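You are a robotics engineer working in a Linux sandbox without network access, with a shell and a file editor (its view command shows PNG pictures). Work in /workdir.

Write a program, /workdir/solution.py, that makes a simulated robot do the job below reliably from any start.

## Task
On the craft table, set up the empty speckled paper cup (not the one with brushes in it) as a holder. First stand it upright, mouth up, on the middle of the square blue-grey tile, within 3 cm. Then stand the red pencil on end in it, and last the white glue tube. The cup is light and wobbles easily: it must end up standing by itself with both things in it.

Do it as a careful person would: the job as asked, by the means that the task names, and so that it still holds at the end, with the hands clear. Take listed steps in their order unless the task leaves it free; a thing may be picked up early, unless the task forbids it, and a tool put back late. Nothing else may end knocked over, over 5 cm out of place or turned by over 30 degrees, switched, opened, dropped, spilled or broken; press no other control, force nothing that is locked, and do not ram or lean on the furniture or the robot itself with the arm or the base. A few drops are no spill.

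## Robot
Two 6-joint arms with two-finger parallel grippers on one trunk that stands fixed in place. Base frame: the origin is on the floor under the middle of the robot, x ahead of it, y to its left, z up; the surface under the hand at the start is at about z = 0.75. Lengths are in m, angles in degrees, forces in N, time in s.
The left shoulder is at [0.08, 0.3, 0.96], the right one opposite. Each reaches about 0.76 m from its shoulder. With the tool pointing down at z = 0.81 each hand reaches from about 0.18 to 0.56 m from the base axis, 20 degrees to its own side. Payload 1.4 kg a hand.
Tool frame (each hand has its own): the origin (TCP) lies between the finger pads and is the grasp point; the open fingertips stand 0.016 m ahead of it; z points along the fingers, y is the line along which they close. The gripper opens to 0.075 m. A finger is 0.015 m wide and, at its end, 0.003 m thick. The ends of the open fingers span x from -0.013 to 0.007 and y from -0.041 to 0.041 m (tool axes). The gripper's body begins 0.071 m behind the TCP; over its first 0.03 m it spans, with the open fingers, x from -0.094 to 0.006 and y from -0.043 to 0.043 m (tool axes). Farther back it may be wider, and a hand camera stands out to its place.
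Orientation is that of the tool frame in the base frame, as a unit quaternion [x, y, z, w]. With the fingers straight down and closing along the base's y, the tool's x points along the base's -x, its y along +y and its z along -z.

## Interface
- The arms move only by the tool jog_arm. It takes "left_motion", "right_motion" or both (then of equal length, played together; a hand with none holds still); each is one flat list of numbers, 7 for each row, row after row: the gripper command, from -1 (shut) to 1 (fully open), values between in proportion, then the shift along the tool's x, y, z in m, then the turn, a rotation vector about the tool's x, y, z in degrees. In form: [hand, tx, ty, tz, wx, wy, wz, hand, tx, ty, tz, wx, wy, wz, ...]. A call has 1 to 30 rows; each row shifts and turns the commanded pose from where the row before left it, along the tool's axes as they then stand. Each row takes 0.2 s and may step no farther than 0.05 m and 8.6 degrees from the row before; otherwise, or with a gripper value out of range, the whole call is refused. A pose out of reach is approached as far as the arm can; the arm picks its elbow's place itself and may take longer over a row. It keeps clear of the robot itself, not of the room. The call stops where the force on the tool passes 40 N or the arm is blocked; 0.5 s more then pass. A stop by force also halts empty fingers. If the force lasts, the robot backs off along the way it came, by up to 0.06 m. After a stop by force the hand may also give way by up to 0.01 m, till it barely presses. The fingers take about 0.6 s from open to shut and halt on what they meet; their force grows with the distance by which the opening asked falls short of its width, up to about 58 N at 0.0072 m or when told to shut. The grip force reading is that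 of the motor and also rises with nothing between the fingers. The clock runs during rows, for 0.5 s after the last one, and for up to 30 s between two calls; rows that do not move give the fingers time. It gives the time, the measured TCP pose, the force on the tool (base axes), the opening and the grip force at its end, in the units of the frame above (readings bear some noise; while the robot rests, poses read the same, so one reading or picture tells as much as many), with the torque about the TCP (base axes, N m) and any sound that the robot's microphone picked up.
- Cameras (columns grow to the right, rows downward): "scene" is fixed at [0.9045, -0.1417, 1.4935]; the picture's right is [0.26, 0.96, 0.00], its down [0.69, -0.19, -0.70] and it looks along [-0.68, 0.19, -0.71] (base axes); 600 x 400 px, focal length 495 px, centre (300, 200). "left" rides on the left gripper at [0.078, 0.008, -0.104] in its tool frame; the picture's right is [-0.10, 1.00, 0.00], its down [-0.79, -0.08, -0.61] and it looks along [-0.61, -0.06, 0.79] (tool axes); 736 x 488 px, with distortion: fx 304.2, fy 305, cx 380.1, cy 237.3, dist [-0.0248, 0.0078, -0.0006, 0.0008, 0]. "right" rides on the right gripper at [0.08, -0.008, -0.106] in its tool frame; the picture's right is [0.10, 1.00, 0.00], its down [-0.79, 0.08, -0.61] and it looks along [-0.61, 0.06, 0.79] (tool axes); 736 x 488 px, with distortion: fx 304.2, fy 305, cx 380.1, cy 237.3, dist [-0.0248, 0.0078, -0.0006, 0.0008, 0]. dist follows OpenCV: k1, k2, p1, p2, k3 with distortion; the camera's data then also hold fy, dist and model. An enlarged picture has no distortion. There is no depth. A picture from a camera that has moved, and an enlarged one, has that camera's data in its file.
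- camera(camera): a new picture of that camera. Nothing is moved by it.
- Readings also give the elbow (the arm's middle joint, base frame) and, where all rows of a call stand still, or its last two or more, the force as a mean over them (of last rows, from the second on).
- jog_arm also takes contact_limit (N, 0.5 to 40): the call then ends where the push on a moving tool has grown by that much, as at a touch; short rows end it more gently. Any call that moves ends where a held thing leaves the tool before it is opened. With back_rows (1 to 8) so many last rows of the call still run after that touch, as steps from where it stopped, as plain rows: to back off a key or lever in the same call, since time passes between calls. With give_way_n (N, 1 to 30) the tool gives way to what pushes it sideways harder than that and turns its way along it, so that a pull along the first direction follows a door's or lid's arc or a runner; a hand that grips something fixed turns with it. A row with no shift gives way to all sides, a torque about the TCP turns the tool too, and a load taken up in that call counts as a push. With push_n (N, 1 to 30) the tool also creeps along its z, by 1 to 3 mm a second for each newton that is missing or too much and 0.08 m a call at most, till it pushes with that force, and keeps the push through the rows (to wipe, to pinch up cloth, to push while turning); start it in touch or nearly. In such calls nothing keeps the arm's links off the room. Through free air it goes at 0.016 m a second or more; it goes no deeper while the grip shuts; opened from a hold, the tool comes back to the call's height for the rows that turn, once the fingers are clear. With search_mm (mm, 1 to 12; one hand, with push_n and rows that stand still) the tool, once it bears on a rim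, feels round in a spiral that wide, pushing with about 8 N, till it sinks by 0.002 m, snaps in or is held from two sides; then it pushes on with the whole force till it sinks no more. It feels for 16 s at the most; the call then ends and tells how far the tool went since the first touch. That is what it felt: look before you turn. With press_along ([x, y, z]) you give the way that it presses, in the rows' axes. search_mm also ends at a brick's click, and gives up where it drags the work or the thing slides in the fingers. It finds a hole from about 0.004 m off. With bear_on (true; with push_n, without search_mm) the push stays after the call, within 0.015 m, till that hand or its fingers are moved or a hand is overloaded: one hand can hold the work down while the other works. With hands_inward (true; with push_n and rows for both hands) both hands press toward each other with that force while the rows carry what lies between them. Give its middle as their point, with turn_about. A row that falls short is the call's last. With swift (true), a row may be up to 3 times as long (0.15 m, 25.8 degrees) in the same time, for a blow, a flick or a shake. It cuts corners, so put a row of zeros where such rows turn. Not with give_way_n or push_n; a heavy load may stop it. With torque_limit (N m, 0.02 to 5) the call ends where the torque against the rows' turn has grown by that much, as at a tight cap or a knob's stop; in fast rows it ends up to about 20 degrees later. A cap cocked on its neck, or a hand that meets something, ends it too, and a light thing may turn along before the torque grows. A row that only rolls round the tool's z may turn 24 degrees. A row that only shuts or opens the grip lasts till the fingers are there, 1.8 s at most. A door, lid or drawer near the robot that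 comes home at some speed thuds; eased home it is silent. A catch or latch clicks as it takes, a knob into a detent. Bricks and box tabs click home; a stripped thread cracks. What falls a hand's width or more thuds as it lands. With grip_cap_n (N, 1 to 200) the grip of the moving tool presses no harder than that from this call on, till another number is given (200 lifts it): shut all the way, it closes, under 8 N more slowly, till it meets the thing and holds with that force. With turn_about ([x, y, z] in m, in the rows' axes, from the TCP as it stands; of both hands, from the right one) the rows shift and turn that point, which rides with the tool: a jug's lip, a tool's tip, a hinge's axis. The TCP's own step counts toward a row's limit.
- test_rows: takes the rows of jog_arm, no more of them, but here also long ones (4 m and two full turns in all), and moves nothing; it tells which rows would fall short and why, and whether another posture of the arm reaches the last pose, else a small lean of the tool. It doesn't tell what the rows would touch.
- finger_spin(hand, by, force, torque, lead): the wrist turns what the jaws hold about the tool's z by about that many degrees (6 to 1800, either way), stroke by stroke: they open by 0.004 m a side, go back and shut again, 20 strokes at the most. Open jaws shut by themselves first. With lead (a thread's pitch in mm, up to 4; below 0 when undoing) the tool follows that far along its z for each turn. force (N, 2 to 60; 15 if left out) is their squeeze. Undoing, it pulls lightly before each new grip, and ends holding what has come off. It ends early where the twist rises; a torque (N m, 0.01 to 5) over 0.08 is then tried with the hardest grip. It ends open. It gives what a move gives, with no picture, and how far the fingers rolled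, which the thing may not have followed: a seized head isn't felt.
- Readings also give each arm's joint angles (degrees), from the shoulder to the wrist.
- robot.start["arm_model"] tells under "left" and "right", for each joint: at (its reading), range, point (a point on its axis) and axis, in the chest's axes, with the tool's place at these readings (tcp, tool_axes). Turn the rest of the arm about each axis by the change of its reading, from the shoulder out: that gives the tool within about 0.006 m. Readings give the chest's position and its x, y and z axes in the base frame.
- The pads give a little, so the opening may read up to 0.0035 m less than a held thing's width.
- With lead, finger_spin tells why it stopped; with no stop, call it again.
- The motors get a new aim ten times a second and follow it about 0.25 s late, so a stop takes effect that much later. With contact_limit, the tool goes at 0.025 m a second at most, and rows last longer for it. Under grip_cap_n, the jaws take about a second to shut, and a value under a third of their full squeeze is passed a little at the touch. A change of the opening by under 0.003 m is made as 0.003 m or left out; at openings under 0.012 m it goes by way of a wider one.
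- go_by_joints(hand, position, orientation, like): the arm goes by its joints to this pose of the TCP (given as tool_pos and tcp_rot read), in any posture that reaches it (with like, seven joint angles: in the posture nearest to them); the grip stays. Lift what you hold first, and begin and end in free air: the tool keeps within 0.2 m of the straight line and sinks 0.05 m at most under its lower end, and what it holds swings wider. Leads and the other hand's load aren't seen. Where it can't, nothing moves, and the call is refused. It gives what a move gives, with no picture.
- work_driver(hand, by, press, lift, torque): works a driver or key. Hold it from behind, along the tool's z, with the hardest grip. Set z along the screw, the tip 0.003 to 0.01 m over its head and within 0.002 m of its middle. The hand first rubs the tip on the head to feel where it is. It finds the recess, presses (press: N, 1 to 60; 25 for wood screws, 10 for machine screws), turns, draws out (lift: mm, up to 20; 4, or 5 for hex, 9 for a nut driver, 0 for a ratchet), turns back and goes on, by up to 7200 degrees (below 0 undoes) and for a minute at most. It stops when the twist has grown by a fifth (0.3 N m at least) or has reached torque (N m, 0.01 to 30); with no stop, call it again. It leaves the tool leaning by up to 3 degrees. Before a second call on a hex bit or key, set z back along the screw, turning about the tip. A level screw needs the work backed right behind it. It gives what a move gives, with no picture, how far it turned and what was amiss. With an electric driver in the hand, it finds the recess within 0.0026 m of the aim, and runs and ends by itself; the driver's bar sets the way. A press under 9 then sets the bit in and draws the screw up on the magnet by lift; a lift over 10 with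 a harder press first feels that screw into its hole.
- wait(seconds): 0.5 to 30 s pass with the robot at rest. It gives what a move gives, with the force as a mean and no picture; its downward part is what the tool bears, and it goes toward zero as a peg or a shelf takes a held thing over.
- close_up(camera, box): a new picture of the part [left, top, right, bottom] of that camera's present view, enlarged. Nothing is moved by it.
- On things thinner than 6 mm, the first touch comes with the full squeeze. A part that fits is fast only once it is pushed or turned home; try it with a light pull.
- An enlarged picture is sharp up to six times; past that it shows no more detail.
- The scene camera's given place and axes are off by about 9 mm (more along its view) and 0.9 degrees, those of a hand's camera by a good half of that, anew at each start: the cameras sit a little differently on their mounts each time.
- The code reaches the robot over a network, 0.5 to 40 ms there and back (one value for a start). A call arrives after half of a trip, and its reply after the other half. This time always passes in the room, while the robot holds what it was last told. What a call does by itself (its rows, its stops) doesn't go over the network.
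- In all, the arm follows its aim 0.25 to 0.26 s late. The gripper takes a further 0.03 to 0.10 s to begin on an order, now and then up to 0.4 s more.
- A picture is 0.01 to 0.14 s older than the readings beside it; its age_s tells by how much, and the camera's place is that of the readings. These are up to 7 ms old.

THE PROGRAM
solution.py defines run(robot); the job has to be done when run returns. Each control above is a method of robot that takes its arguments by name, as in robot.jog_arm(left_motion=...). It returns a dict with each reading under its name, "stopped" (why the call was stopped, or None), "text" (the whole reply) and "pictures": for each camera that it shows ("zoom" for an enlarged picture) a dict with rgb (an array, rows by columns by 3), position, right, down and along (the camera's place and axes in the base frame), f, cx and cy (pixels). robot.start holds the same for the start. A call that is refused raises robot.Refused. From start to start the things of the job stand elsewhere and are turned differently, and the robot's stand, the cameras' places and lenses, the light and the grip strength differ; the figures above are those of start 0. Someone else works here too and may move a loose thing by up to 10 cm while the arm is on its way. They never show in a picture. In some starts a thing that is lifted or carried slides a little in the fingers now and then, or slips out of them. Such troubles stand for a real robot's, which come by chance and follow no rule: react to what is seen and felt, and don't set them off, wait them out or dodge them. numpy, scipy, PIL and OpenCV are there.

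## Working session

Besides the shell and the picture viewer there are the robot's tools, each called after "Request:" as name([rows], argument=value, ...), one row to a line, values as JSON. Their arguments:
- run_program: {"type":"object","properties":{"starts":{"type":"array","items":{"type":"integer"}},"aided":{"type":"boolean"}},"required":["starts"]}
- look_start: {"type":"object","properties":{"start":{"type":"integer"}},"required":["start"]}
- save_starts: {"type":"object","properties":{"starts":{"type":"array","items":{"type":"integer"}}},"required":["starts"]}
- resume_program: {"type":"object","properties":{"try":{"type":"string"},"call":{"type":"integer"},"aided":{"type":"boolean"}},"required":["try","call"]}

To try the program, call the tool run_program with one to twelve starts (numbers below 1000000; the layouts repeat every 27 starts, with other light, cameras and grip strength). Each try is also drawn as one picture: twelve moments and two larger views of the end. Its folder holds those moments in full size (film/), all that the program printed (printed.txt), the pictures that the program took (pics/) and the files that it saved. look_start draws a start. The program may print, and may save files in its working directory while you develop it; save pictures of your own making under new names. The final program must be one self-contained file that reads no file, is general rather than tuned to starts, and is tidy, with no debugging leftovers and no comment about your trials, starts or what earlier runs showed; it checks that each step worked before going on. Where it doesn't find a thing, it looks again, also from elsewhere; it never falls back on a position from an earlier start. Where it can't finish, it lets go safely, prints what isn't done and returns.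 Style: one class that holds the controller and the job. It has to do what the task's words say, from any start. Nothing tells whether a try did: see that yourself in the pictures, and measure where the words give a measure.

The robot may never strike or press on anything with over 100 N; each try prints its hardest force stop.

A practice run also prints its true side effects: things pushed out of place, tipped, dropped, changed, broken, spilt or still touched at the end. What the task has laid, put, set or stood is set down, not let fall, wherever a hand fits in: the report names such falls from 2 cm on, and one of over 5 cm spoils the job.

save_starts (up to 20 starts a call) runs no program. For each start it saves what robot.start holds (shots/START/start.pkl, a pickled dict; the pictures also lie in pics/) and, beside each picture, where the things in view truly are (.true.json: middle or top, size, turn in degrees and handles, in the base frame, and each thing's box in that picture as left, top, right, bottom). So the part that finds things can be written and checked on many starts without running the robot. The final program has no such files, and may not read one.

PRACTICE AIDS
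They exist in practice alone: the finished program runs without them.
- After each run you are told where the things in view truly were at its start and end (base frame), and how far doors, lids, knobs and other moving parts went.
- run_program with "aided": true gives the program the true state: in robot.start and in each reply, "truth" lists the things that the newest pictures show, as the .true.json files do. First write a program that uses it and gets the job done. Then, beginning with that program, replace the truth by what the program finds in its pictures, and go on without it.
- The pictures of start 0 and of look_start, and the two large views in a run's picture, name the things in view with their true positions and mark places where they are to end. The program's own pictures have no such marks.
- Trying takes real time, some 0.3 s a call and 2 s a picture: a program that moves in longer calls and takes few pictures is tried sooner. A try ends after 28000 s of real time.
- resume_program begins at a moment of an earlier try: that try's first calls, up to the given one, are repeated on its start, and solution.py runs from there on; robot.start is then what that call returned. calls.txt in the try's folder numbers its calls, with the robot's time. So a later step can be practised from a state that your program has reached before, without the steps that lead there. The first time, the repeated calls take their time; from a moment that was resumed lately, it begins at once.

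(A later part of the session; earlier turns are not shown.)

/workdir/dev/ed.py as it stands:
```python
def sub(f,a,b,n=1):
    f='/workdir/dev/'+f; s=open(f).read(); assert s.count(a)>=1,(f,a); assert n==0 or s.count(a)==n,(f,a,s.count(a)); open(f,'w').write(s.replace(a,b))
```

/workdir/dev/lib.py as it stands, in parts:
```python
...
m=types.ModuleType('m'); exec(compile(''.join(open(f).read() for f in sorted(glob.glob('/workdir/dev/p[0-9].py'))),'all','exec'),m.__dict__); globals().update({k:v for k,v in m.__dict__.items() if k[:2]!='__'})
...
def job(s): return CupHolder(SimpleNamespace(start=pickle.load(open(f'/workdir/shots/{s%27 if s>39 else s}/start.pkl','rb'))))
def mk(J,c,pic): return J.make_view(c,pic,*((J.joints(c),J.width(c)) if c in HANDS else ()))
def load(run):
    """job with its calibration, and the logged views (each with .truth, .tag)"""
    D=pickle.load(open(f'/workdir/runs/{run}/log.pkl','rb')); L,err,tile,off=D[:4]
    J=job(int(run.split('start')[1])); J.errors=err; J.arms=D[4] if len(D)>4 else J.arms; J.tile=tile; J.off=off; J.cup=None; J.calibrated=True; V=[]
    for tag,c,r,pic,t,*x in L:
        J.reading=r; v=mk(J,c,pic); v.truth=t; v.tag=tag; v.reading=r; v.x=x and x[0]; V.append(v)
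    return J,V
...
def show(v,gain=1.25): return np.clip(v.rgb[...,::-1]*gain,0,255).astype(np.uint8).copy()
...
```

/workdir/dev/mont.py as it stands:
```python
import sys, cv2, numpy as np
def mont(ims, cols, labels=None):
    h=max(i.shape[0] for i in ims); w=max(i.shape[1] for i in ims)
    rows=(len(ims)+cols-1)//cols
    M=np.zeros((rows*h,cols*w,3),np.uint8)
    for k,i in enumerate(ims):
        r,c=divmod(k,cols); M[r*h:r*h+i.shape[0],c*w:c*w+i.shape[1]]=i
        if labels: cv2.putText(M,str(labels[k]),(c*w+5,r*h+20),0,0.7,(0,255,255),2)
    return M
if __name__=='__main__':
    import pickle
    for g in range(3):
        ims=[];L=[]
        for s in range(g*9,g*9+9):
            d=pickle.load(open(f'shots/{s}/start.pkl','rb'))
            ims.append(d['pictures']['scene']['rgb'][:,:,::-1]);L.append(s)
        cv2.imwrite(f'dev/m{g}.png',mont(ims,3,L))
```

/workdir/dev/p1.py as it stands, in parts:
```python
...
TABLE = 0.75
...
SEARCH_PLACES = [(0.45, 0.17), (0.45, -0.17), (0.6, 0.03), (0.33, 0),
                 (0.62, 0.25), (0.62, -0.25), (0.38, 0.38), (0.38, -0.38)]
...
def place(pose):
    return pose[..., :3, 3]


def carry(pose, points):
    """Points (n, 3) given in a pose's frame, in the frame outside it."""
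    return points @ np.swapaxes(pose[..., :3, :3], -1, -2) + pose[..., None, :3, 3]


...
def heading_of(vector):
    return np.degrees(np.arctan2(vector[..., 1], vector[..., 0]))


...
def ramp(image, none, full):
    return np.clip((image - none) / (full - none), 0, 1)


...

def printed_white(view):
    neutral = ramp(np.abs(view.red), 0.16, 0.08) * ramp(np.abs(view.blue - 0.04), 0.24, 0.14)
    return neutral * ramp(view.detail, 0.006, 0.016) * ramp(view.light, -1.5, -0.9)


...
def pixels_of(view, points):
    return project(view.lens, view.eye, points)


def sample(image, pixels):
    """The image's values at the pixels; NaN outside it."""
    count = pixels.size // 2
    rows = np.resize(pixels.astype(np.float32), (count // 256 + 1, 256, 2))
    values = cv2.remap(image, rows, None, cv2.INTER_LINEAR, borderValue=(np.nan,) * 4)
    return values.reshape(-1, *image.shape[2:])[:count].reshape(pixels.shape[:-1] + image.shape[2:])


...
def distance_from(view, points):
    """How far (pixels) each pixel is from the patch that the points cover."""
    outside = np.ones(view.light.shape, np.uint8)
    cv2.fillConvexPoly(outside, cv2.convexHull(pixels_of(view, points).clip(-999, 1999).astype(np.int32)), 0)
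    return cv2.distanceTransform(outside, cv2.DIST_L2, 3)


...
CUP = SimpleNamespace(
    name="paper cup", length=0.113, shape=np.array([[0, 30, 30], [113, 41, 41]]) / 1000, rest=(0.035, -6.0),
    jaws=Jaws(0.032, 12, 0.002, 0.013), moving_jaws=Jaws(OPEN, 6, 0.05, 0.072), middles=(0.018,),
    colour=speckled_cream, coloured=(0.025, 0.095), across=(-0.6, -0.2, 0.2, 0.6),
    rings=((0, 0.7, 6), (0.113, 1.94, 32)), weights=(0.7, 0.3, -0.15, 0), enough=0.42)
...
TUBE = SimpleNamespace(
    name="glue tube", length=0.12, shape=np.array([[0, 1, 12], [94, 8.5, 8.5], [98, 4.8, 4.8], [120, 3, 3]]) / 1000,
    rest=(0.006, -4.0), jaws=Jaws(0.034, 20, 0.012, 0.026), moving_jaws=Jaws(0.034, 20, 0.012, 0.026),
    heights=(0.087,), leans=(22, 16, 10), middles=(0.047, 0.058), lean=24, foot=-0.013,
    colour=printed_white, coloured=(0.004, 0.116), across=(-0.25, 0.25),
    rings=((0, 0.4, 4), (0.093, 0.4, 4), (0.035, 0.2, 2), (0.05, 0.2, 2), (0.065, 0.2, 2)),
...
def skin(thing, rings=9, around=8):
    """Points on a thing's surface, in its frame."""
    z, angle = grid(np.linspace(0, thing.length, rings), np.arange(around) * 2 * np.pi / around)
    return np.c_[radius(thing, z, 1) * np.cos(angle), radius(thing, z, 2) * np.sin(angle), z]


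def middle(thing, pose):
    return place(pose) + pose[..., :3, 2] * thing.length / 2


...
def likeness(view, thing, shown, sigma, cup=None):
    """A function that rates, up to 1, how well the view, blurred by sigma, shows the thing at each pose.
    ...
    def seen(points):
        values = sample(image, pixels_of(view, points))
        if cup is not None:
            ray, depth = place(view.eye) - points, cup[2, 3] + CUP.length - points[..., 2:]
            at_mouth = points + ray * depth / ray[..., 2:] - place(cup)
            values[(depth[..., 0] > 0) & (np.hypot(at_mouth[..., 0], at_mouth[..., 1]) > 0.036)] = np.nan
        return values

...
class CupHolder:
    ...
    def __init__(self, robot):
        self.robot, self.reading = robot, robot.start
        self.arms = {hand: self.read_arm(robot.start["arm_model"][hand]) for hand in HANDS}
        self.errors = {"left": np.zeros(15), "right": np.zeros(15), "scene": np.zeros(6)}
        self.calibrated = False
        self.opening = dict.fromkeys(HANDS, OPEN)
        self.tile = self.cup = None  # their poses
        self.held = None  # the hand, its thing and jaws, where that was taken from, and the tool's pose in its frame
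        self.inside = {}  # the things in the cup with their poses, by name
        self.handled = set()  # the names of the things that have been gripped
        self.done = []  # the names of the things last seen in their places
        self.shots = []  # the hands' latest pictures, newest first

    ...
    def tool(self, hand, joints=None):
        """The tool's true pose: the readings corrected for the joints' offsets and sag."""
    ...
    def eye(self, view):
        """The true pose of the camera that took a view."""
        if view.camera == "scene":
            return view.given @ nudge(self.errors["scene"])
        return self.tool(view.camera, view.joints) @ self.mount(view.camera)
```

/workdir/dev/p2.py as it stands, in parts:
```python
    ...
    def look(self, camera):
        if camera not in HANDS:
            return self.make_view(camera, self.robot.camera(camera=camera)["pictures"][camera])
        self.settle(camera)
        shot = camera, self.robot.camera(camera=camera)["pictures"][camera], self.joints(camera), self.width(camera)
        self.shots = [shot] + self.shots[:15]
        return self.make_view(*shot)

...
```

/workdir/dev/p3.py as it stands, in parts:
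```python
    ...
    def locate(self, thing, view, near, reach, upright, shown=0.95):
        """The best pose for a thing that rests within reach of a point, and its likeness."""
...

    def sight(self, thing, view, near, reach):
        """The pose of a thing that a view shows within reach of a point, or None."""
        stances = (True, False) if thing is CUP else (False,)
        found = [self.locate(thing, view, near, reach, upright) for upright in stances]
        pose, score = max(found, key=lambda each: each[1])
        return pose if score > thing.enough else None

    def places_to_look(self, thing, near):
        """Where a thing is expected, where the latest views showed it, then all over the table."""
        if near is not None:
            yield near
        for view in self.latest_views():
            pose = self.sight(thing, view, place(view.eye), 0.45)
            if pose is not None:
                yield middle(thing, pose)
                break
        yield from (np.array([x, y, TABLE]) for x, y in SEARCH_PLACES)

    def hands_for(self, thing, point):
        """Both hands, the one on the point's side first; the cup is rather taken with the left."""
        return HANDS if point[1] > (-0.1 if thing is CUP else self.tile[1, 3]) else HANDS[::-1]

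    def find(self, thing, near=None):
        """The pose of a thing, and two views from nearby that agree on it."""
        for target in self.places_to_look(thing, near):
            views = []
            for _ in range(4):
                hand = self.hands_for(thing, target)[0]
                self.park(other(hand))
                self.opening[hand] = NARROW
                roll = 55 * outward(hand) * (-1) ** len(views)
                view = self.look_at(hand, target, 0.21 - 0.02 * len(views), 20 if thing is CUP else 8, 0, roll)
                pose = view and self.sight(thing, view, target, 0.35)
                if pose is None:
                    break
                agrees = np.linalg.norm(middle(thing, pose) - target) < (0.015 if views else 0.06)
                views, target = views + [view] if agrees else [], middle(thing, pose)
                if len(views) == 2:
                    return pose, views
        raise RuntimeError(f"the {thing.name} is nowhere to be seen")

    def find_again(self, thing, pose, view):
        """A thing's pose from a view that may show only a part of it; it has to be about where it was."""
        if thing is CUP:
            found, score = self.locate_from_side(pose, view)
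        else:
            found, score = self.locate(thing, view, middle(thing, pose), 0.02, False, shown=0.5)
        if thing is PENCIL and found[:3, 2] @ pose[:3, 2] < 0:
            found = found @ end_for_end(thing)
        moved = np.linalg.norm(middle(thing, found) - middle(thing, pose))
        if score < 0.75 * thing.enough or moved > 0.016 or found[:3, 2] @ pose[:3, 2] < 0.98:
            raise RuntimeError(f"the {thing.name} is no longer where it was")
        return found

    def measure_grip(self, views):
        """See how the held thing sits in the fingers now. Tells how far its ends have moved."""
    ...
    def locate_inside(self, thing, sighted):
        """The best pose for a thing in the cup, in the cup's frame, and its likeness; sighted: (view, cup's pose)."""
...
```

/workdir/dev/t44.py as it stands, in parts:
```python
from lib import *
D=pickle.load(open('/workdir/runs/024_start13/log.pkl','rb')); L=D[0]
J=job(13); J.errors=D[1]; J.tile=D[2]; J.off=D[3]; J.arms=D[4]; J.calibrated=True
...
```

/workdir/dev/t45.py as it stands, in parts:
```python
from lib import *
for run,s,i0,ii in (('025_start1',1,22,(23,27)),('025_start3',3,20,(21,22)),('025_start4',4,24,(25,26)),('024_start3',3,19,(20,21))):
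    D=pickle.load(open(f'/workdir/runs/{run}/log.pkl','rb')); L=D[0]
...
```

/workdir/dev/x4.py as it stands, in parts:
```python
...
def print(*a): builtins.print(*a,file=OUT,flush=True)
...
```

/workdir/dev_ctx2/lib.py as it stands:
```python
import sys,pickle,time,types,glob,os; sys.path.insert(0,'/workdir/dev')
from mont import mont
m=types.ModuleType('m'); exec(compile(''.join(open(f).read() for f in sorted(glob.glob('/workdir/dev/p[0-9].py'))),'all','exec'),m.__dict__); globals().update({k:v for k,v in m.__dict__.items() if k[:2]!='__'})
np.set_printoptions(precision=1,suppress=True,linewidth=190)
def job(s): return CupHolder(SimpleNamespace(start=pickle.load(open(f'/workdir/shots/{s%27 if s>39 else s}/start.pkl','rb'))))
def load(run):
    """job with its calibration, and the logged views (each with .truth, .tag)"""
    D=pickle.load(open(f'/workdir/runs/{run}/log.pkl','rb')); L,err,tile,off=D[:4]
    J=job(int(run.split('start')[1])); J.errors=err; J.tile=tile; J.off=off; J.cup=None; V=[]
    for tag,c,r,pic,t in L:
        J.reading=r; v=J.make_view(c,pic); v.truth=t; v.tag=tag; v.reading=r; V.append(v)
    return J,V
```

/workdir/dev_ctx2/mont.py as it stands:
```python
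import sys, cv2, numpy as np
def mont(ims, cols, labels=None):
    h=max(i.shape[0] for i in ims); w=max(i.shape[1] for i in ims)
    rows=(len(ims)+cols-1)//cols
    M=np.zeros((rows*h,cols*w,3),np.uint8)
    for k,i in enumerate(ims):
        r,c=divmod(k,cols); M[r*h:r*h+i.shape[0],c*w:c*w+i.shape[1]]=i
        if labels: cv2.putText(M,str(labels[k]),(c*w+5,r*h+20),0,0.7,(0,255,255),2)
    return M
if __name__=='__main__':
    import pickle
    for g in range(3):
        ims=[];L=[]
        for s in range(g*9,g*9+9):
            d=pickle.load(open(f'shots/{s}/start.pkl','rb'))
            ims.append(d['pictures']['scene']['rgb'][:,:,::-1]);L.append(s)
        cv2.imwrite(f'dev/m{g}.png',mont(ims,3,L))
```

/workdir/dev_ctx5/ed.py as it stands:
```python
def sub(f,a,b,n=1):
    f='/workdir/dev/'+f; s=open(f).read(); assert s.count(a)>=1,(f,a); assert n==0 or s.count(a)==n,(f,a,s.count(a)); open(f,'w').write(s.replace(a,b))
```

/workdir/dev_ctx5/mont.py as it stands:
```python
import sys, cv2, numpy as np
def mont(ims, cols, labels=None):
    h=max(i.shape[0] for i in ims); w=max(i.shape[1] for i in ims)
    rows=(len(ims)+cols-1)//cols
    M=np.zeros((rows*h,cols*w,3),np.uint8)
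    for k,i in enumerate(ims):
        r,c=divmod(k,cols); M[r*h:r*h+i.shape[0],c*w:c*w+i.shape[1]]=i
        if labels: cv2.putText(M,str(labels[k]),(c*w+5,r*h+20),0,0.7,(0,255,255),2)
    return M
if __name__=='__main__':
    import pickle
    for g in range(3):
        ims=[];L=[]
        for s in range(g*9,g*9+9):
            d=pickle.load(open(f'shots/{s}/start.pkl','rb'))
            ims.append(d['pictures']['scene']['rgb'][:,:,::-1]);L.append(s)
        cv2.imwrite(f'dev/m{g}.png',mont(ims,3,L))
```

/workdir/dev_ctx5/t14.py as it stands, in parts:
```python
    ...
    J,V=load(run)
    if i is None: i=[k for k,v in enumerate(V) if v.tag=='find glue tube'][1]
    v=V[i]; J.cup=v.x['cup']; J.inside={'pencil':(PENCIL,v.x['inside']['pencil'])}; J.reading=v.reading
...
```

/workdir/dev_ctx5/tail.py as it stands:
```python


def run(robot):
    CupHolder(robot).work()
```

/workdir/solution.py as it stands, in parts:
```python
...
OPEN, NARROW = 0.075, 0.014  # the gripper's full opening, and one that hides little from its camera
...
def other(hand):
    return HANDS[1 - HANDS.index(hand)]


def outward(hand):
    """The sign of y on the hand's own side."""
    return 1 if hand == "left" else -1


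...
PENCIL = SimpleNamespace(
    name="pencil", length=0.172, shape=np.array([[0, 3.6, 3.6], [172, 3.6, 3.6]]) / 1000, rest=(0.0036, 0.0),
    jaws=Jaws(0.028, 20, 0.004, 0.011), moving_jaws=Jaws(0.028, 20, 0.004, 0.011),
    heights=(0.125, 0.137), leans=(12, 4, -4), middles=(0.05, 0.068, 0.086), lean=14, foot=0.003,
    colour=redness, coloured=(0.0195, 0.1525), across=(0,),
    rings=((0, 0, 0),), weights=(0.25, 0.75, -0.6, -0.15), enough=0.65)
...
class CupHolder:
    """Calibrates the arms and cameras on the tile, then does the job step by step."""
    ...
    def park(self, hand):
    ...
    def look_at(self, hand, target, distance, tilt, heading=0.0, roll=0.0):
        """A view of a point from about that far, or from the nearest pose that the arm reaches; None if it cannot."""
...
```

View /workdir/dev/m0.png

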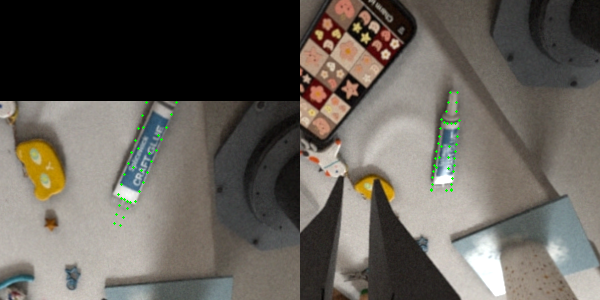

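```bash
cd /workdir; cat > dev/t47.py <<'E'
from lib import *
D=pickle.load(open('/workdir/runs/026_start251/log.pkl','rb')); L=D[0]
J=job(251); J.errors=D[1]; J.tile=D[2]; J.off=D[3]; J.arms=D[4]; J.calibrated=True
ims=[]
for i in (40,44,52):
    J.reading=L[i][2]; v=mk(J,L[i][1],L[i][3])
    xs=np.arange(.56,.28,-.001); ys=np.arange(-.06,-.32,-.001)
    pts=np.stack(np.meshgrid(xs,ys,[.753],indexing='ij'),-1)[:,:,0]
    ims.append(np.nan_to_num(sample(show(v).astype(np.float32),pixels_of(v,pts))).astype(np.uint8))
cv2.imwrite('dev/m0.png',np.hstack(ims))
D=pickle.load(open('/workdir/runs/026_start259/log.pkl','rb')); L=D[0]
J=job(259); J.errors=D[1]; J.tile=D[2]; J.off=D[3]; J.arms=D[4]; J.calibrated=True
np.set_printoptions(precision=2)
for i in (54,):
    J.reading=L[i][2]; v=mk(J,L[i][1],L[i][3]); p,s=J.locate(TUBE,v,np.array([.346,-.262,.756]),.02,False)
    px=pixels_of(v,carry(p,np.c_[np.full(12,-.004),np.full(12,.003),np.linspace(.005,.115,12)]))
    for n in('light','red','blue','detail'): print(n,sample(getattr(v,n),px))
    px=pixels_of(v,carry(J.tile,np.array([[.06,.06,0],[-.06,.06,0],[.06,-.06,0],[-.06,-.06,0]])))
    for n in('light','red','blue','detail'): print('tile',n,sample(getattr(v,n),px))
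E
python dev/t47.py
```

```text
light [ 0.04  0.55  0.23 -0.13 -0.01 -0.01 -0.17 -0.64 -0.19 -0.25 -0.22 -0.18]
red [-0.02 -0.05 -0.11 -0.21 -0.14 -0.14 -0.18 -0.42 -0.09  0.03  0.03  0.03]
blue [ 0.02  0.09  0.2   0.38  0.26  0.25  0.31  0.65  0.17 -0.03 -0.05 -0.04]
detail [0.03 0.09 0.07 0.07 0.04 0.08 0.06 0.06 0.09 0.07 0.06 0.07]
tile light [-0.   -0.19  0.53  0.07]
tile red [-0.09 -0.14 -0.03 -0.12]
tile blue [0.14 0.2  0.07 0.17]
tile detail [0.02 0.   0.07 0.01]
```

View /workdir/dev/m0.png

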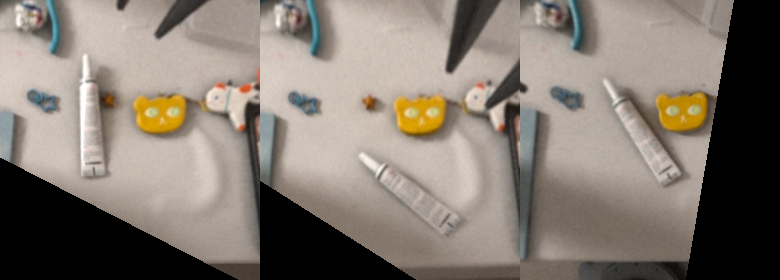

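```bash
cd /workdir; cat > dev/t48.py <<'E'
from lib import *
old=m.printed_white
def new(view):
    label=ramp(view.blue,0.1,0.2)*ramp(np.abs(view.red+0.6*view.blue),0.16,0.08)*ramp(view.detail,0.02,0.04)*ramp(view.light,-1.5,-0.9)
    return np.maximum(old(view),label)
def opened(run):
    D=pickle.load(open(f'/workdir/runs/{run}/log.pkl','rb')); J=job(int(run.split('start')[1])); J.errors=D[1]; J.tile=D[2]; J.off=D[3]; J.arms=D[4]; J.calibrated=True
    def V(i): J.reading=D[0][i][2]; return mk(J,D[0][i][1],D[0][i][3])
    return J,D[0],V
def rep(J,v,near):
    out=[]
    for f in (old,new):
        TUBE.colour=f
        p,s=J.locate(TUBE,v,near,.02,False)
        keep=v.hidden.copy(); d=distance_from(v,carry(p,skin(TUBE))); v.hidden[d<6]=np.nan
        q,s2=J.locate(TUBE,v,place(v.eye),.45,False); v.hidden=keep
        out.append(f'{s:.2f} h{heading_of(p[:3,2]):.0f} false {s2:.2f} {(middle(TUBE,q)[:2]*1e3).round()}')
    return ' -> '.join(out)
if __name__=='__main__':
    J,L,V=opened('026_start259')
    for i in (44,46,50,54,55,58,66): 
        if L[i][1]!='scene': print(i,L[i][1],rep(J,V(i),np.array([.346,-.262,.756])),flush=True)
    for run,y in (('026_start245',-.147),('026_start247',-.097),('026_start258',-.147),('026_start265',-.197),('026_start260',-.147)):
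        J,L,V=opened(run); x={'247':.391,'258':.491,'265':.491}.get(run[-3:],.441)
        k=[i for i,l in enumerate(L) if l[0]=='find glue tube'][0]
        for i in (2,k): print(run[-3:],i,rep(J,V(i),np.array([x,y,.756])),flush=True)
E
python dev/t48.py
```

```text
44 left 0.35 h-130 false 0.37 [ 362. -349.] -> 0.47 h-131 false 0.37 [ 362. -349.]
46 right 0.29 h55 false 0.37 [ 635. -175.] -> 0.45 h-129 false 0.37 [ 635. -176.]
50 left 0.23 h25 false 0.35 [ 632. -187.] -> 0.28 h-150 false 0.35 [ 631. -187.]
54 right 0.35 h-130 false 0.36 [ 574. -592.] -> 0.48 h-129 false 0.36 [ 574. -592.]
58 right 0.00 h0 false 0.30 [322. -57.] -> 0.00 h0 false 0.30 [322. -57.]
66 right 0.35 h-130 false 0.37 [ 574. -594.] -> 0.47 h-129 false 0.37 [ 574. -594.]
245 2 0.43 h3 false 0.31 [ 360. -106.] -> 0.43 h3 false 0.31 [ 360. -106.]
245 34 0.00 h0 false 0.34 [383. -62.] -> 0.00 h0 false 0.34 [383. -63.]
247 2 0.40 h4 false 0.38 [568. -76.] -> 0.40 h4 false 0.38 [576. -95.]
247 38 0.54 h3 false 0.35 [703.   3.] -> 0.54 h3 false 0.35 [703.   3.]
258 2 0.39 h3 false 0.39 [348. -21.] -> 0.39 h3 false 0.39 [348. -21.]
258 43 0.00 h0 false 0.36 [356. -40.] -> 0.00 h0 false 0.36 [356. -41.]
265 2 0.44 h3 false 0.32 [ 267. -314.] -> 0.44 h3 false 0.32 [ 267. -314.]
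265 41 0.00 h0 false 0.34 [356. -99.] -> 0.00 h0 false 0.34 [356. -99.]
260 2 0.36 h4 false 0.36 [423. -85.] -> 0.36 h4 false 0.36 [446. -86.]
260 32 0.53 h4 false 0.36 [718. -37.] -> 0.53 h4 false 0.36 [718. -37.]
```

```bash
cd /workdir; cat > dev/t49.py <<'E'
from t48 import *
np.set_printoptions(precision=2)
TUBE.colour=new
ims=[]
for run,ii,near in (('026_start259',(44,46,54),[.346,-.262,.756]),('026_start259',(34,38),None)):
    J,L,V=opened(run)
    for i in ii:
        v=V(i); nr=np.array(near if near else [[.441,-.197,.756],[.382,-.22,.756]][i==38]); p,s=J.locate(TUBE,v,nr,.02,False); w=TUBE.weights; c=[]
        for k in range(4):
            TUBE.weights=np.eye(4)[k]; c.append(likeness(v,TUBE,.95,.8)(p[None])[0])
        TUBE.weights=w; print(i,round(s,2),np.array(c))
        z,y=np.meshgrid(np.arange(-.01,.13,.0004),np.arange(-.018,.018,.0004)); px=pixels_of(v,carry(p,np.stack([0*z-.002,y,z],-1)))
        a=np.nan_to_num(sample(show(v).astype(np.float32),px)); b=np.nan_to_num(sample(new(v),px))[...,None].repeat(3,2)*255
        ims.append(np.hstack([a,b]).astype(np.uint8))
cv2.imwrite('dev/m0.png',np.vstack(ims))
E
cd dev; python t49.py 2>&1 | tail; cp dev/m0.png m0.png 2>/dev/null; cd ..; python dev/t49.py
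```

```text
44 0.47 [0.39 0.99 0.45 0.65]
46 0.45 [0.38 0.79 0.33 0.16]
54 0.48 [0.38 0.99 0.43 0.58]
34 0.53 [0.4  0.99 0.21 0.67]
38 0.54 [0.47 0.92 0.25 0.69]
44 0.47 [0.39 0.99 0.45 0.65]
46 0.45 [0.38 0.79 0.33 0.16]
54 0.48 [0.38 0.99 0.43 0.58]
34 0.53 [0.4  0.99 0.21 0.67]
38 0.54 [0.47 0.92 0.25 0.69]
```

View /workdir/dev/m0.png

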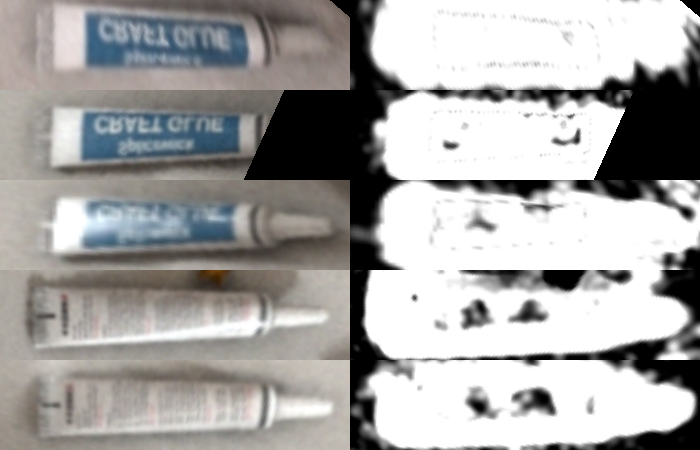

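```bash
cd /workdir; cat > /tmp/e.py <<'E'
import sys; sys.path.insert(0,'/workdir/dev')
from ed import sub
sub('p1.py','''def printed_white(view):
    neutral = ramp(np.abs(view.red), 0.16, 0.08) * ramp(np.abs(view.blue - 0.04), 0.24, 0.14)
    return neutral * ramp(view.detail, 0.006, 0.016) * ramp(view.light, -1.5, -0.9)
''','''def tube_print(view):
    """Fine print on white, or the lettering on the blue label of the tube's other face, which counts for more."""
    white = ramp(np.abs(view.red), 0.16, 0.08) * ramp(np.abs(view.blue - 0.04), 0.24, 0.14)
    blue = ramp(np.abs(view.red + 0.6 * view.blue), 0.16, 0.08) * 1.5 * ramp(view.blue, 0.08, 0.25)
    printed = np.maximum(white * ramp(view.detail, 0.006, 0.016), blue * ramp(view.detail, 0.02, 0.04))
    return printed * ramp(view.light, -1.5, -0.9)
''')
sub('p1.py','colour=printed_white','colour=tube_print')
sub('p3.py','''    def sight(self, thing, view, near, reach):
        """The pose of a thing that a view shows within reach of a point, or None."""
        stances = (True, False) if thing is CUP else (False,)
        found = [self.locate(thing, view, near, reach, upright) for upright in stances]
        pose, score = max(found, key=lambda each: each[1])
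        return pose if score > thing.enough else None
''','''    def sight(self, thing, view, near, reach):
        """The best pose for a thing within reach of a point, and how sure that is: from 1 on it counts as seen."""
        stances = (True, False) if thing is CUP else (False,)
        found = [self.locate(thing, view, near, reach, upright) for upright in stances]
        pose, score = max(found, key=lambda each: each[1])
        return pose, score / thing.enough
''')
sub('p3.py','''            pose = self.sight(thing, view, place(view.eye), 0.45)
            if pose is not None:
                yield middle(thing, pose)
                break
        yield from (np.array([x, y, TABLE]) for x, y in SEARCH_PLACES)
''','''            pose, sure = self.sight(thing, view, place(view.eye), 0.45)
            if sure > 1:
                yield middle(thing, pose)
                break
        for spot in SEARCH_PLACES:
            yield np.r_[spot + self.random.uniform(-0.05, 0.05, 2), TABLE]
''')
sub('p3.py','''        """The pose of a thing, and two views from nearby that agree on it."""''','''        """The pose of a thing, and two views from nearby that agree on it. Even a faint likeness gets a closer look."""''')
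sub('p3.py','''                pose = view and self.sight(thing, view, target, 0.35)
                if pose is None:
                    break
                agrees = np.linalg.norm(middle(thing, pose) - target) < (0.015 if views else 0.06)
                views, target''','''                if view is None:
                    break
                pose, sure = self.sight(thing, view, target, 0.35)
                agrees = np.linalg.norm(middle(thing, pose) - target) < (0.015 if views else 0.06)
                if sure < (1 if agrees else 0.85):
                    break
                views, target''')
sub('p1.py',"        self.calibrated = False\n","        self.calibrated = False\n        self.random = np.random.default_rng(0)  # so that no search looks from the same places as the last\n")
E
python /tmp/e.py; awk 'length>120' dev/p*.py; sed -i 's/^old=m.printed_white/def old(view):\n    neutral = ramp(np.abs(view.red), 0.16, 0.08) * ramp(np.abs(view.blue - 0.04), 0.24, 0.14)\n    return neutral * ramp(view.detail, 0.006, 0.016) * ramp(view.light, -1.5, -0.9)/; s/^def opened/new=m.tube_print\ndef opened/' dev/t48.py
cat > dev/t50.py <<'E'
from t48 import *
J,L,V=opened('026_start259')
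for i in (44,46,50,54): print(i,rep(J,V(i),np.array([.346,-.262,.756])),flush=True)
worst=np.zeros(2)
for run in ('024_start1','024_start9','025_start3','025_start4','022_start2','022_start0'):
    J,L,V=opened(run)
    # false finds once the tube is in the cup or hidden, grip, inside
    k=[i for i,l in enumerate(L) if l[0]=='held glue tube' and l[1]=='right'][-1]
    x=L[k][5]; h,_,g=x['held']; c=np.array(L[k][4]['glue tube']['centre'])+J.off; out=[]
    for f in (old,new):
        TUBE.colour=f; vs=[V(k),V(k+1)]; J.held=SimpleNamespace(hand=h,thing=TUBE,grip=g)
        mini=m.minimise; r=[]
        m.minimise=lambda *a,**kw:(r.append(mini(*a,**kw)),r[-1])[1]; J.measure_grip(vs); m.minimise=mini
        e=(middle(TUBE,J.tool(h)@np.linalg.inv(J.held.grip))-c)*1e3
        n=len(L); cup=L[-1][5]['cup']; sg=[(v,J.locate(CUP,v,place(cup),.015,True,shown=.7)[0]) for v in map(V,range(n-3,n))]
        s_in=J.locate_inside(TUBE,sg)[1]
        j=[i for i,l in enumerate(L) if l[0]=='stock'][0]; sg=[(v,J.locate(CUP,v,place(cup),.015,True,shown=.7)[0]) for v in map(V,range(j-2,j+1))]
        s_no=J.locate_inside(TUBE,sg)[1]
        fs=max(J.locate(TUBE,v,place(v.eye),.45,False)[1] for v in map(V,range(n-3,n)))
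        out.append(f'grip {-r[-1][1]:.2f} {e.round()} in {s_in:.2f} absent {s_no:.2f} false {fs:.2f}')
    print(run,' -> '.join(out),flush=True)
E
python dev/t50.py
```

```text
44 0.35 h-130 false 0.37 [ 362. -349.] -> 0.54 h-131 false 0.37 [ 362. -350.]
46 0.29 h55 false 0.37 [ 635. -175.] -> 0.53 h-129 false 0.37 [ 635. -175.]
50 0.23 h25 false 0.35 [ 632. -187.] -> 0.30 h-150 false 0.34 [ 465. -152.]
54 0.35 h-130 false 0.36 [ 574. -592.] -> 0.54 h-129 false 0.36 [ 574. -593.]
024_start1 grip 0.46 [-5. -2.  5.] in 0.60 absent 0.25 false 0.42 -> grip 0.46 [-5. -2.  5.] in 0.60 absent 0.25 false 0.42
024_start9 grip 0.47 [1. 1. 4.] in 0.68 absent 0.28 false 0.39 -> grip 0.47 [1. 1. 4.] in 0.68 absent 0.28 false 0.39
025_start3 grip 0.45 [-1.  0.  3.] in 0.69 absent 0.26 false 0.41 -> grip 0.45 [-0.  0.  3.] in 0.69 absent 0.26 false 0.41
025_start4 grip 0.50 [-2.  1.  3.] in 0.63 absent 0.25 false 0.41 -> grip 0.51 [-2.  1.  3.] in 0.63 absent 0.25 false 0.41
022_start2 grip 0.52 [ 1. -3.  1.] in 0.68 absent 0.25 false 0.41 -> grip 0.52 [ 1. -3.  1.] in 0.68 absent 0.25 false 0.41
022_start0 grip 0.42 [-0. -3.  4.] in 0.60 absent 0.28 false 0.37 -> grip 0.42 [-0. -3.  4.] in 0.60 absent 0.28 false 0.37
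```

```bash
cd /workdir; cat dev/p[0-9].py dev/x4.py > solution.py
```

```text
(no output)
```

Request:
run_program(starts=[259], aided=true)

```text
start 259: the program ran to its end; ended at 520 s after 247 calls; force stops 0; side effects: none; picture: runs/027_start259/film.png
truly, at the start (base frame, m): paper cup middle [0.602, -0.032, 0.806], turned -90.0 degrees; work tile top [0.359, -0.05, 0.756], turned -95.0 degrees; pencil middle [0.509, 0.197, 0.754], turned 4.0 degrees; glue tube middle [0.441, -0.197, 0.756], turned -86.0 degrees; unpainted bear middle [0.351, 0.28, 0.754], turned -110.0 degrees; unpainted heart middle [0.449, 0.316, 0.754], turned -125.0 degrees; bear key charm middle [0.446, -0.267, 0.754], turned -90.0 degrees; yellow swivel ring middle [0.455, -0.317, 0.752], turned to -0.0 degrees (shut -100.0, open 100.0); unpainted heart middle [0.434, 0.25, 0.754], turned -80.0 degrees; clay cat charm middle [0.46, -0.34, 0.757], turned -90.0 degrees; acrylic clay roller middle [0.41, 0.393, 0.762], turned -87.0 degrees; unpainted bear middle [0.371, 0.21, 0.754], turned -75.0 degrees; mobile phone middle [0.377, -0.399, 0.755], turned -83.0 degrees; clay star bead middle [0.462, -0.216, 0.754], turned -91.0 degrees; glue cap middle [0.492, -0.194, 0.759], turned -86.0 degrees; case snap tab middle [0.57, -0.252, 0.817], turned to -0.0 degrees (shut 0.0, open 25.0)
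truly, at the end (base frame, m): paper cup middle [0.366, -0.052, 0.812], turned -98.0 degrees; work tile top [0.359, -0.05, 0.756], turned -95.0 degrees; pencil middle [0.386, -0.069, 0.845], turned -45.0 degrees; glue tube middle [0.369, -0.049, 0.811], turned -66.0 degrees; unpainted bear middle [0.351, 0.28, 0.754], turned -110.0 degrees; unpainted heart middle [0.449, 0.316, 0.754], turned -125.0 degrees; bear key charm middle [0.446, -0.267, 0.754], turned -90.0 degrees; unpainted heart middle [0.434, 0.25, 0.754], turned -80.0 degrees; acrylic clay roller middle [0.41, 0.393, 0.762], turned -87.0 degrees; yellow swivel ring middle [0.455, -0.317, 0.752], turned to 0.1 degrees (shut -100.0, open 100.0); clay cat charm middle [0.46, -0.34, 0.757], turned -90.0 degrees; unpainted bear middle [0.371, 0.21, 0.754], turned -75.0 degrees; mobile phone middle [0.377, -0.399, 0.755], turned -83.0 degrees; clay star bead middle [0.462, -0.236, 0.754], turned -169.0 degrees; case snap tab middle [0.57, -0.252, 0.817], turned to -0.0 degrees (shut 0.0, open 25.0); star key clasp middle [0.461, -0.152, 0.752], turned -90.0 degrees
truly, parts that move: yellow swivel ring turns from -100 (shut) to 100 (open) degrees: -0 at the start, -0 to 0.1 on the way, 0.1 at the end; case snap tab turns from 0 (shut) to 25 (open) degrees: -0 at the start, -0 to -0 on the way, -0 at the end; blue clasp gate turns from 0 (shut) to 28 (open) degrees: -0 at the start, -0 to -0 on the way, -0 at the end; blue swivel ring turns from 0 (shut) to 360 (open) degrees: -0 at the start, -0 to -0 on the way, -0 at the end; case lid turns from 0 (shut) to 136 (open) degrees: 136.2 at the start, 136.2 to 136.2 on the way, 136.2 at the end; box flap turns from 178 (shut) to 0 (open) degrees: -0 at the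 start, -0 to -0 on the way, -0 at the end; pliers handle turns from 0 (shut) to 34 (open) degrees: -0 at the start, -0 to -0 on the way, -0 at the end; chain link turns from -100 (shut) to 100 (open) degrees: -0.1 at the start, -0.1 to -0.1 on the way, -0.1 at the end
```

```bash
cd /workdir; d=$(ls runs | tail -1); echo $d; sed -n '/found glu/,$p' runs/$d/out.txt | grep -v "found pap" | head -32 | sed -E 's/ +/ /g; s/\. / /g; s/the right arm did not get where it was sent//; s/; the commanded.*//' | tr '\n' '|'; grep -B1 -A1 "left the tool" runs/$d/trace.txt | sed -E 's/pap .* glu/glu/' | cut -c1-120
```

```text
027_start259
35 found glu 0.52 [ 442 -198 756] [ 0 -2 0] | plan r 16.6 [-11 0 48.] [100 0 0.] [ 382 -178 756.] -27.0| again glu 0.62 [-0 1 0.]| again glu 0.62 [ 1 -0 0.]|Trouble:  (stopped in row 4 (right hand): the held thing left the tool| 41 in pen 0.82 [1 0 2] glu 0.25 cup [ 8 -2 -0.]|43 found glu 0.54 [ 443 -202 756] [ 0 -1 0] | plan r 11.9 [-11 0 48.] [100 0 0.] [ 383 -182 756.] -21.0| again glu 0.64 [-1 1 0.]| again glu 0.65 [-0 0 0.]| took 0.0202 [0 1 2]| low|47 found glu 0.53 [ 383 -183 756] [-1 -1 0] | plan r 6.4 [-10 0 91.] [ 96 0 -28.]| again glu 0.66 [-1 -0 0.]| again glu 0.65 [0 1 0.]| took 0.0163 [-2 0 1]| 52 grip 0.48 [-0 -0 1 -1 -1 0 1.] [1 1 4]| again pap 0.53 [-2 3 3.]| entry [-16 -3 12 -12 51 1.] 3.0 glu [369 -49 811] y-66 t30| 56 in pen 0.71 [ 2 -3 2] glu 0.65 [0 1 6] cup [ 7 -1 -0.]|Done: the cup stands on the tile with the pencil and the glue tube in it.|pap [366 -52 812] y-98 t0 pen [386 -69 845] y-45 t73 glu [369 -49 811] y-66 t30 MB 279|156 37 pre 328.5 r 5 [ 421 -201  778] 0.0202 [0.1, -0.5, -3.0] glu [ 435 -200  765] y-85 t88  
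157 37 pre 330.4 r 4 [ 429 -198  799] 0.0 [-1.3, -1.2, -0.5] glu [ 441 -202  756] y-90 t86 stopped in row 4 (right hand)
158 37 pre 331.9 r 3 [ 429 -199  799] 0.034 [-0.4, 0.3, -0.8] glu [ 441 -202  756] y-90 t86  
```

```bash
cd /workdir; sed -n '186,190p' runs/026_start259/calls.txt | cut -c1-140; python - <<'E'
import pickle,sys
sys.path.insert(0,'/workdir/dev')
D=pickle.load(open('/workdir/runs/026_start259/log.pkl','rb'))
st=pickle.load(open('/workdir/shots/16/start.pkl','rb'))
st={k:v for k,v in st.items() if k!='pictures'}
pickle.dump((st,D[1],D[2],D[4],D[0][41][5]),open('/workdir/dev/state.pkl','wb')); print(D[0][41][5].keys(),D[0][41][5]['inside'].keys())
E
cat > dev/f2.py <<'E'

_init=CupHolder.__init__
def _resumed(self,robot):
    st,err,tile,arms,x=pickle.load(open('/workdir/dev/state.pkl','rb'))
    _init(self,SimpleNamespace(start=st)); self.robot=robot; self.reading=robot.start
    self.errors,self.tile,self.arms,self.cup,self.calibrated=err,tile,arms,x['cup'],True
    self.inside={'pencil':(PENCIL,x['inside']['pencil'])}; self.handled={'paper cup','pencil','glue tube'}; self.opening={'left':NARROW,'right':.034}
CupHolder.__init__=_resumed
E
cat dev/p[0-9].py dev/x4.py dev/f2.py > solution.py
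```

```text
186 392.0 s camera
187 395.8 s jog_arm
188 397.1 s jog_arm
189 400.9 s jog_arm
190 404.1 s jog_arm
dict_keys(['held', 'cup', 'inside']) dict_keys(['pencil'])
```

Request:
resume_program(try="026_start259", call=188, aided=true)

```text
start 259: the program ran to its end; ended at 586 s after 94 calls; force stops 0; side effects: none; picture: runs/028_start259/film.png
truly, at the start (base frame, m): paper cup middle [0.602, -0.032, 0.806], turned -90.0 degrees; work tile top [0.359, -0.05, 0.756], turned -95.0 degrees; pencil middle [0.509, 0.197, 0.754], turned 4.0 degrees; glue tube middle [0.441, -0.197, 0.756], turned -86.0 degrees; unpainted bear middle [0.351, 0.28, 0.754], turned -110.0 degrees; unpainted heart middle [0.449, 0.316, 0.754], turned -125.0 degrees; bear key charm middle [0.446, -0.267, 0.754], turned -90.0 degrees; yellow swivel ring middle [0.455, -0.317, 0.752], turned to -0.0 degrees (shut -100.0, open 100.0); unpainted heart middle [0.434, 0.25, 0.754], turned -80.0 degrees; clay cat charm middle [0.46, -0.34, 0.757], turned -90.0 degrees; acrylic clay roller middle [0.41, 0.393, 0.762], turned -87.0 degrees; unpainted bear middle [0.371, 0.21, 0.754], turned -75.0 degrees; mobile phone middle [0.377, -0.399, 0.755], turned -83.0 degrees; clay star bead middle [0.462, -0.216, 0.754], turned -91.0 degrees; glue cap middle [0.492, -0.194, 0.759], turned -86.0 degrees; case snap tab middle [0.57, -0.252, 0.817], turned to -0.0 degrees (shut 0.0, open 25.0)
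truly, at the end (base frame, m): paper cup middle [0.363, -0.05, 0.812], turned -104.0 degrees; work tile top [0.359, -0.05, 0.756], turned -95.0 degrees; pencil middle [0.381, -0.07, 0.845], turned -55.0 degrees; glue tube middle [0.366, -0.046, 0.811], turned 110.0 degrees; unpainted bear middle [0.351, 0.28, 0.754], turned -110.0 degrees; unpainted heart middle [0.449, 0.316, 0.754], turned -125.0 degrees; unpainted heart middle [0.434, 0.25, 0.754], turned -80.0 degrees; acrylic clay roller middle [0.41, 0.393, 0.762], turned -87.0 degrees; bear key charm middle [0.446, -0.267, 0.754], turned -90.0 degrees; yellow swivel ring middle [0.455, -0.317, 0.752], turned to -0.0 degrees (shut -100.0, open 100.0); clay cat charm middle [0.46, -0.34, 0.757], turned -90.0 degrees; unpainted bear middle [0.371, 0.21, 0.754], turned -75.0 degrees; mobile phone middle [0.377, -0.399, 0.755], turned -83.0 degrees; clay star bead middle [0.462, -0.216, 0.754], turned -91.0 degrees; case snap tab middle [0.57, -0.252, 0.817], turned to -0.0 degrees (shut 0.0, open 25.0); star key clasp middle [0.461, -0.152, 0.752], turned -90.0 degrees
truly, parts that move: yellow swivel ring turns from -100 (shut) to 100 (open) degrees: -0 at the start, -0 to -0 on the way, -0 at the end; case snap tab turns from 0 (shut) to 25 (open) degrees: -0 at the start, -0 to -0 on the way, -0 at the end; blue clasp gate turns from 0 (shut) to 28 (open) degrees: -0 at the start, -0 to -0 on the way, -0 at the end; blue swivel ring turns from 0 (shut) to 360 (open) degrees: -0 at the start, -0 to -0 on the way, -0 at the end; case lid turns from 0 (shut) to 136 (open) degrees: 136.2 at the start, 136.2 to 136.2 on the way, 136.2 at the end; box flap turns from 178 (shut) to 0 (open) degrees: -0 at the start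, -0 to -0 on the way, -0 at the end; pliers handle turns from 0 (shut) to 34 (open) degrees: -0 at the start, -0 to -0 on the way, -0 at the end; chain link turns from -100 (shut) to 100 (open) degrees: -0 at the start, -0 to -0 on the way, -0 at the end
```

```bash
cd /workdir; d=$(ls runs | tail -1); echo $d; cat runs/$d/out.txt | grep -v "found pap" | head -32 | sed -E 's/ +/ /g; s/\. / /g; s/the right arm did not get where it was sent//; s/; the commanded.*//' | tr '\n' '|'; cat runs/$d/printed.txt | tail -5
```

```text
028_start259
 4 in pen 0.83 [3 1 2] glu 0.27 cup [ 5 -0 -0.]|6 found glu 0.58 [ 347 -264 756] [ 1 -2 0] | plan r 9.7 [-11 -0 64.] [ 97 -0 -26.] [ 347 -204 756.] -90.0| again glu 0.58 [-3 -3 0.]| again glu 0.57 [-1 -2 0.]| took 0.0182 [-4 -7 -1]| low|10 found glu 0.48 [ 352 -196 756] [ 3 -1 0] | plan r 5.4 [-10 0 92.] [ 93 0 -37.]| again glu 0.64 [-3 1 0.]| again glu 0.63 [-0 1 0.]| took 0.0166 [-1 1 0]| 15 grip 0.42 [-0 0 0 -1 3 0 -8.] [-3 -3 -5]| again pap 0.56 [-2 3 3.]| entry [-16 -5 6 -12 50 -1.] 1.9 glu [366 -46 811] y110 t29| 19 in pen 0.76 [2 0 2] glu 0.64 [ 5 -1 7] cup [ 4 -1 -0.]|Done: the cup stands on the tile with the pencil and the glue tube in it.|pap [363 -50 812] y-104 t0 pen [381 -70 845] y-55 t74 glu [366 -46 811] y110 t29 MB 221|
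```

```bash
cd /workdir; cat > /tmp/e.py <<'E'
import sys; sys.path.insert(0,'/workdir/dev')
from ed import sub
s=open('/workdir/dev/p3.py').read()
a=s.index('    def find(self, thing'); b=s.index('    def find_again')
s=s[:a]+'''    def find_at(self, thing, target):
        """Look from nearby for a thing at a place, following even a faint likeness. Gives what find does, or None."""
        views, likeness_sum = [], 0
        for _ in range(4):
            hand = self.hands_for(thing, target)[0]
            self.park(other(hand))
            self.opening[hand] = NARROW
            roll = 55 * outward(hand) * (-1) ** len(views)
            view = self.look_at(hand, target, 0.21 - 0.02 * len(views), 20 if thing is CUP else 8, 0, roll)
            pose, score = self.sight(thing, view, target, 0.35) if view else (None, 0)
            if score < 0.85 * thing.enough:
                return None
            agrees = np.linalg.norm(middle(thing, pose) - target) < (0.015 if views else 0.06)
            views, likeness_sum = (views + [view], likeness_sum + score) if agrees else ([], 0)
            if len(views) == 2:
                return (pose, views) if likeness_sum > 2 * thing.enough else None
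            target = middle(thing, pose)
        return None

    def find(self, thing, near=None):
        """The pose of a thing, and two views from nearby that agree on it."""
        for target in self.places_to_look(thing, near):
            found = self.find_at(thing, target)
            if found:
                return found
        raise RuntimeError(f"the {thing.name} is nowhere to be seen")

'''+s[b:]
open('/workdir/dev/p3.py','w').write(s)
sub('p3.py','''"""The best pose for a thing within reach of a point, and how sure that is: from 1 on it counts as seen."""''','''"""The best pose for a thing within reach of a point, standing or lying, and its likeness."""''')
sub('p3.py','''        pose, score = max(found, key=lambda each: each[1])
        return pose, score / thing.enough
''','''        return max(found, key=lambda each: each[1])
''')
sub('p3.py','''            pose, sure = self.sight(thing, view, place(view.eye), 0.45)
            if sure > 1:''','''            pose, score = self.sight(thing, view, place(view.eye), 0.45)
            if score > thing.enough:''')
E
python /tmp/e.py; cat dev/p[0-9].py dev/tail.py > solution.py; awk 'length>120' solution.py; python -m pyflakes solution.py 2>&1 | head; python -c "import solution"; rm -rf __pycache__; wc -l solution.py; grep -n "open(\|pickle\|truth" solution.py; md5sum solution.py
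```

```text
python3.13: No module named pyflakes
1390 solution.py
87e85a59d59dd84744e6ff7d3945dca5  solution.py
```

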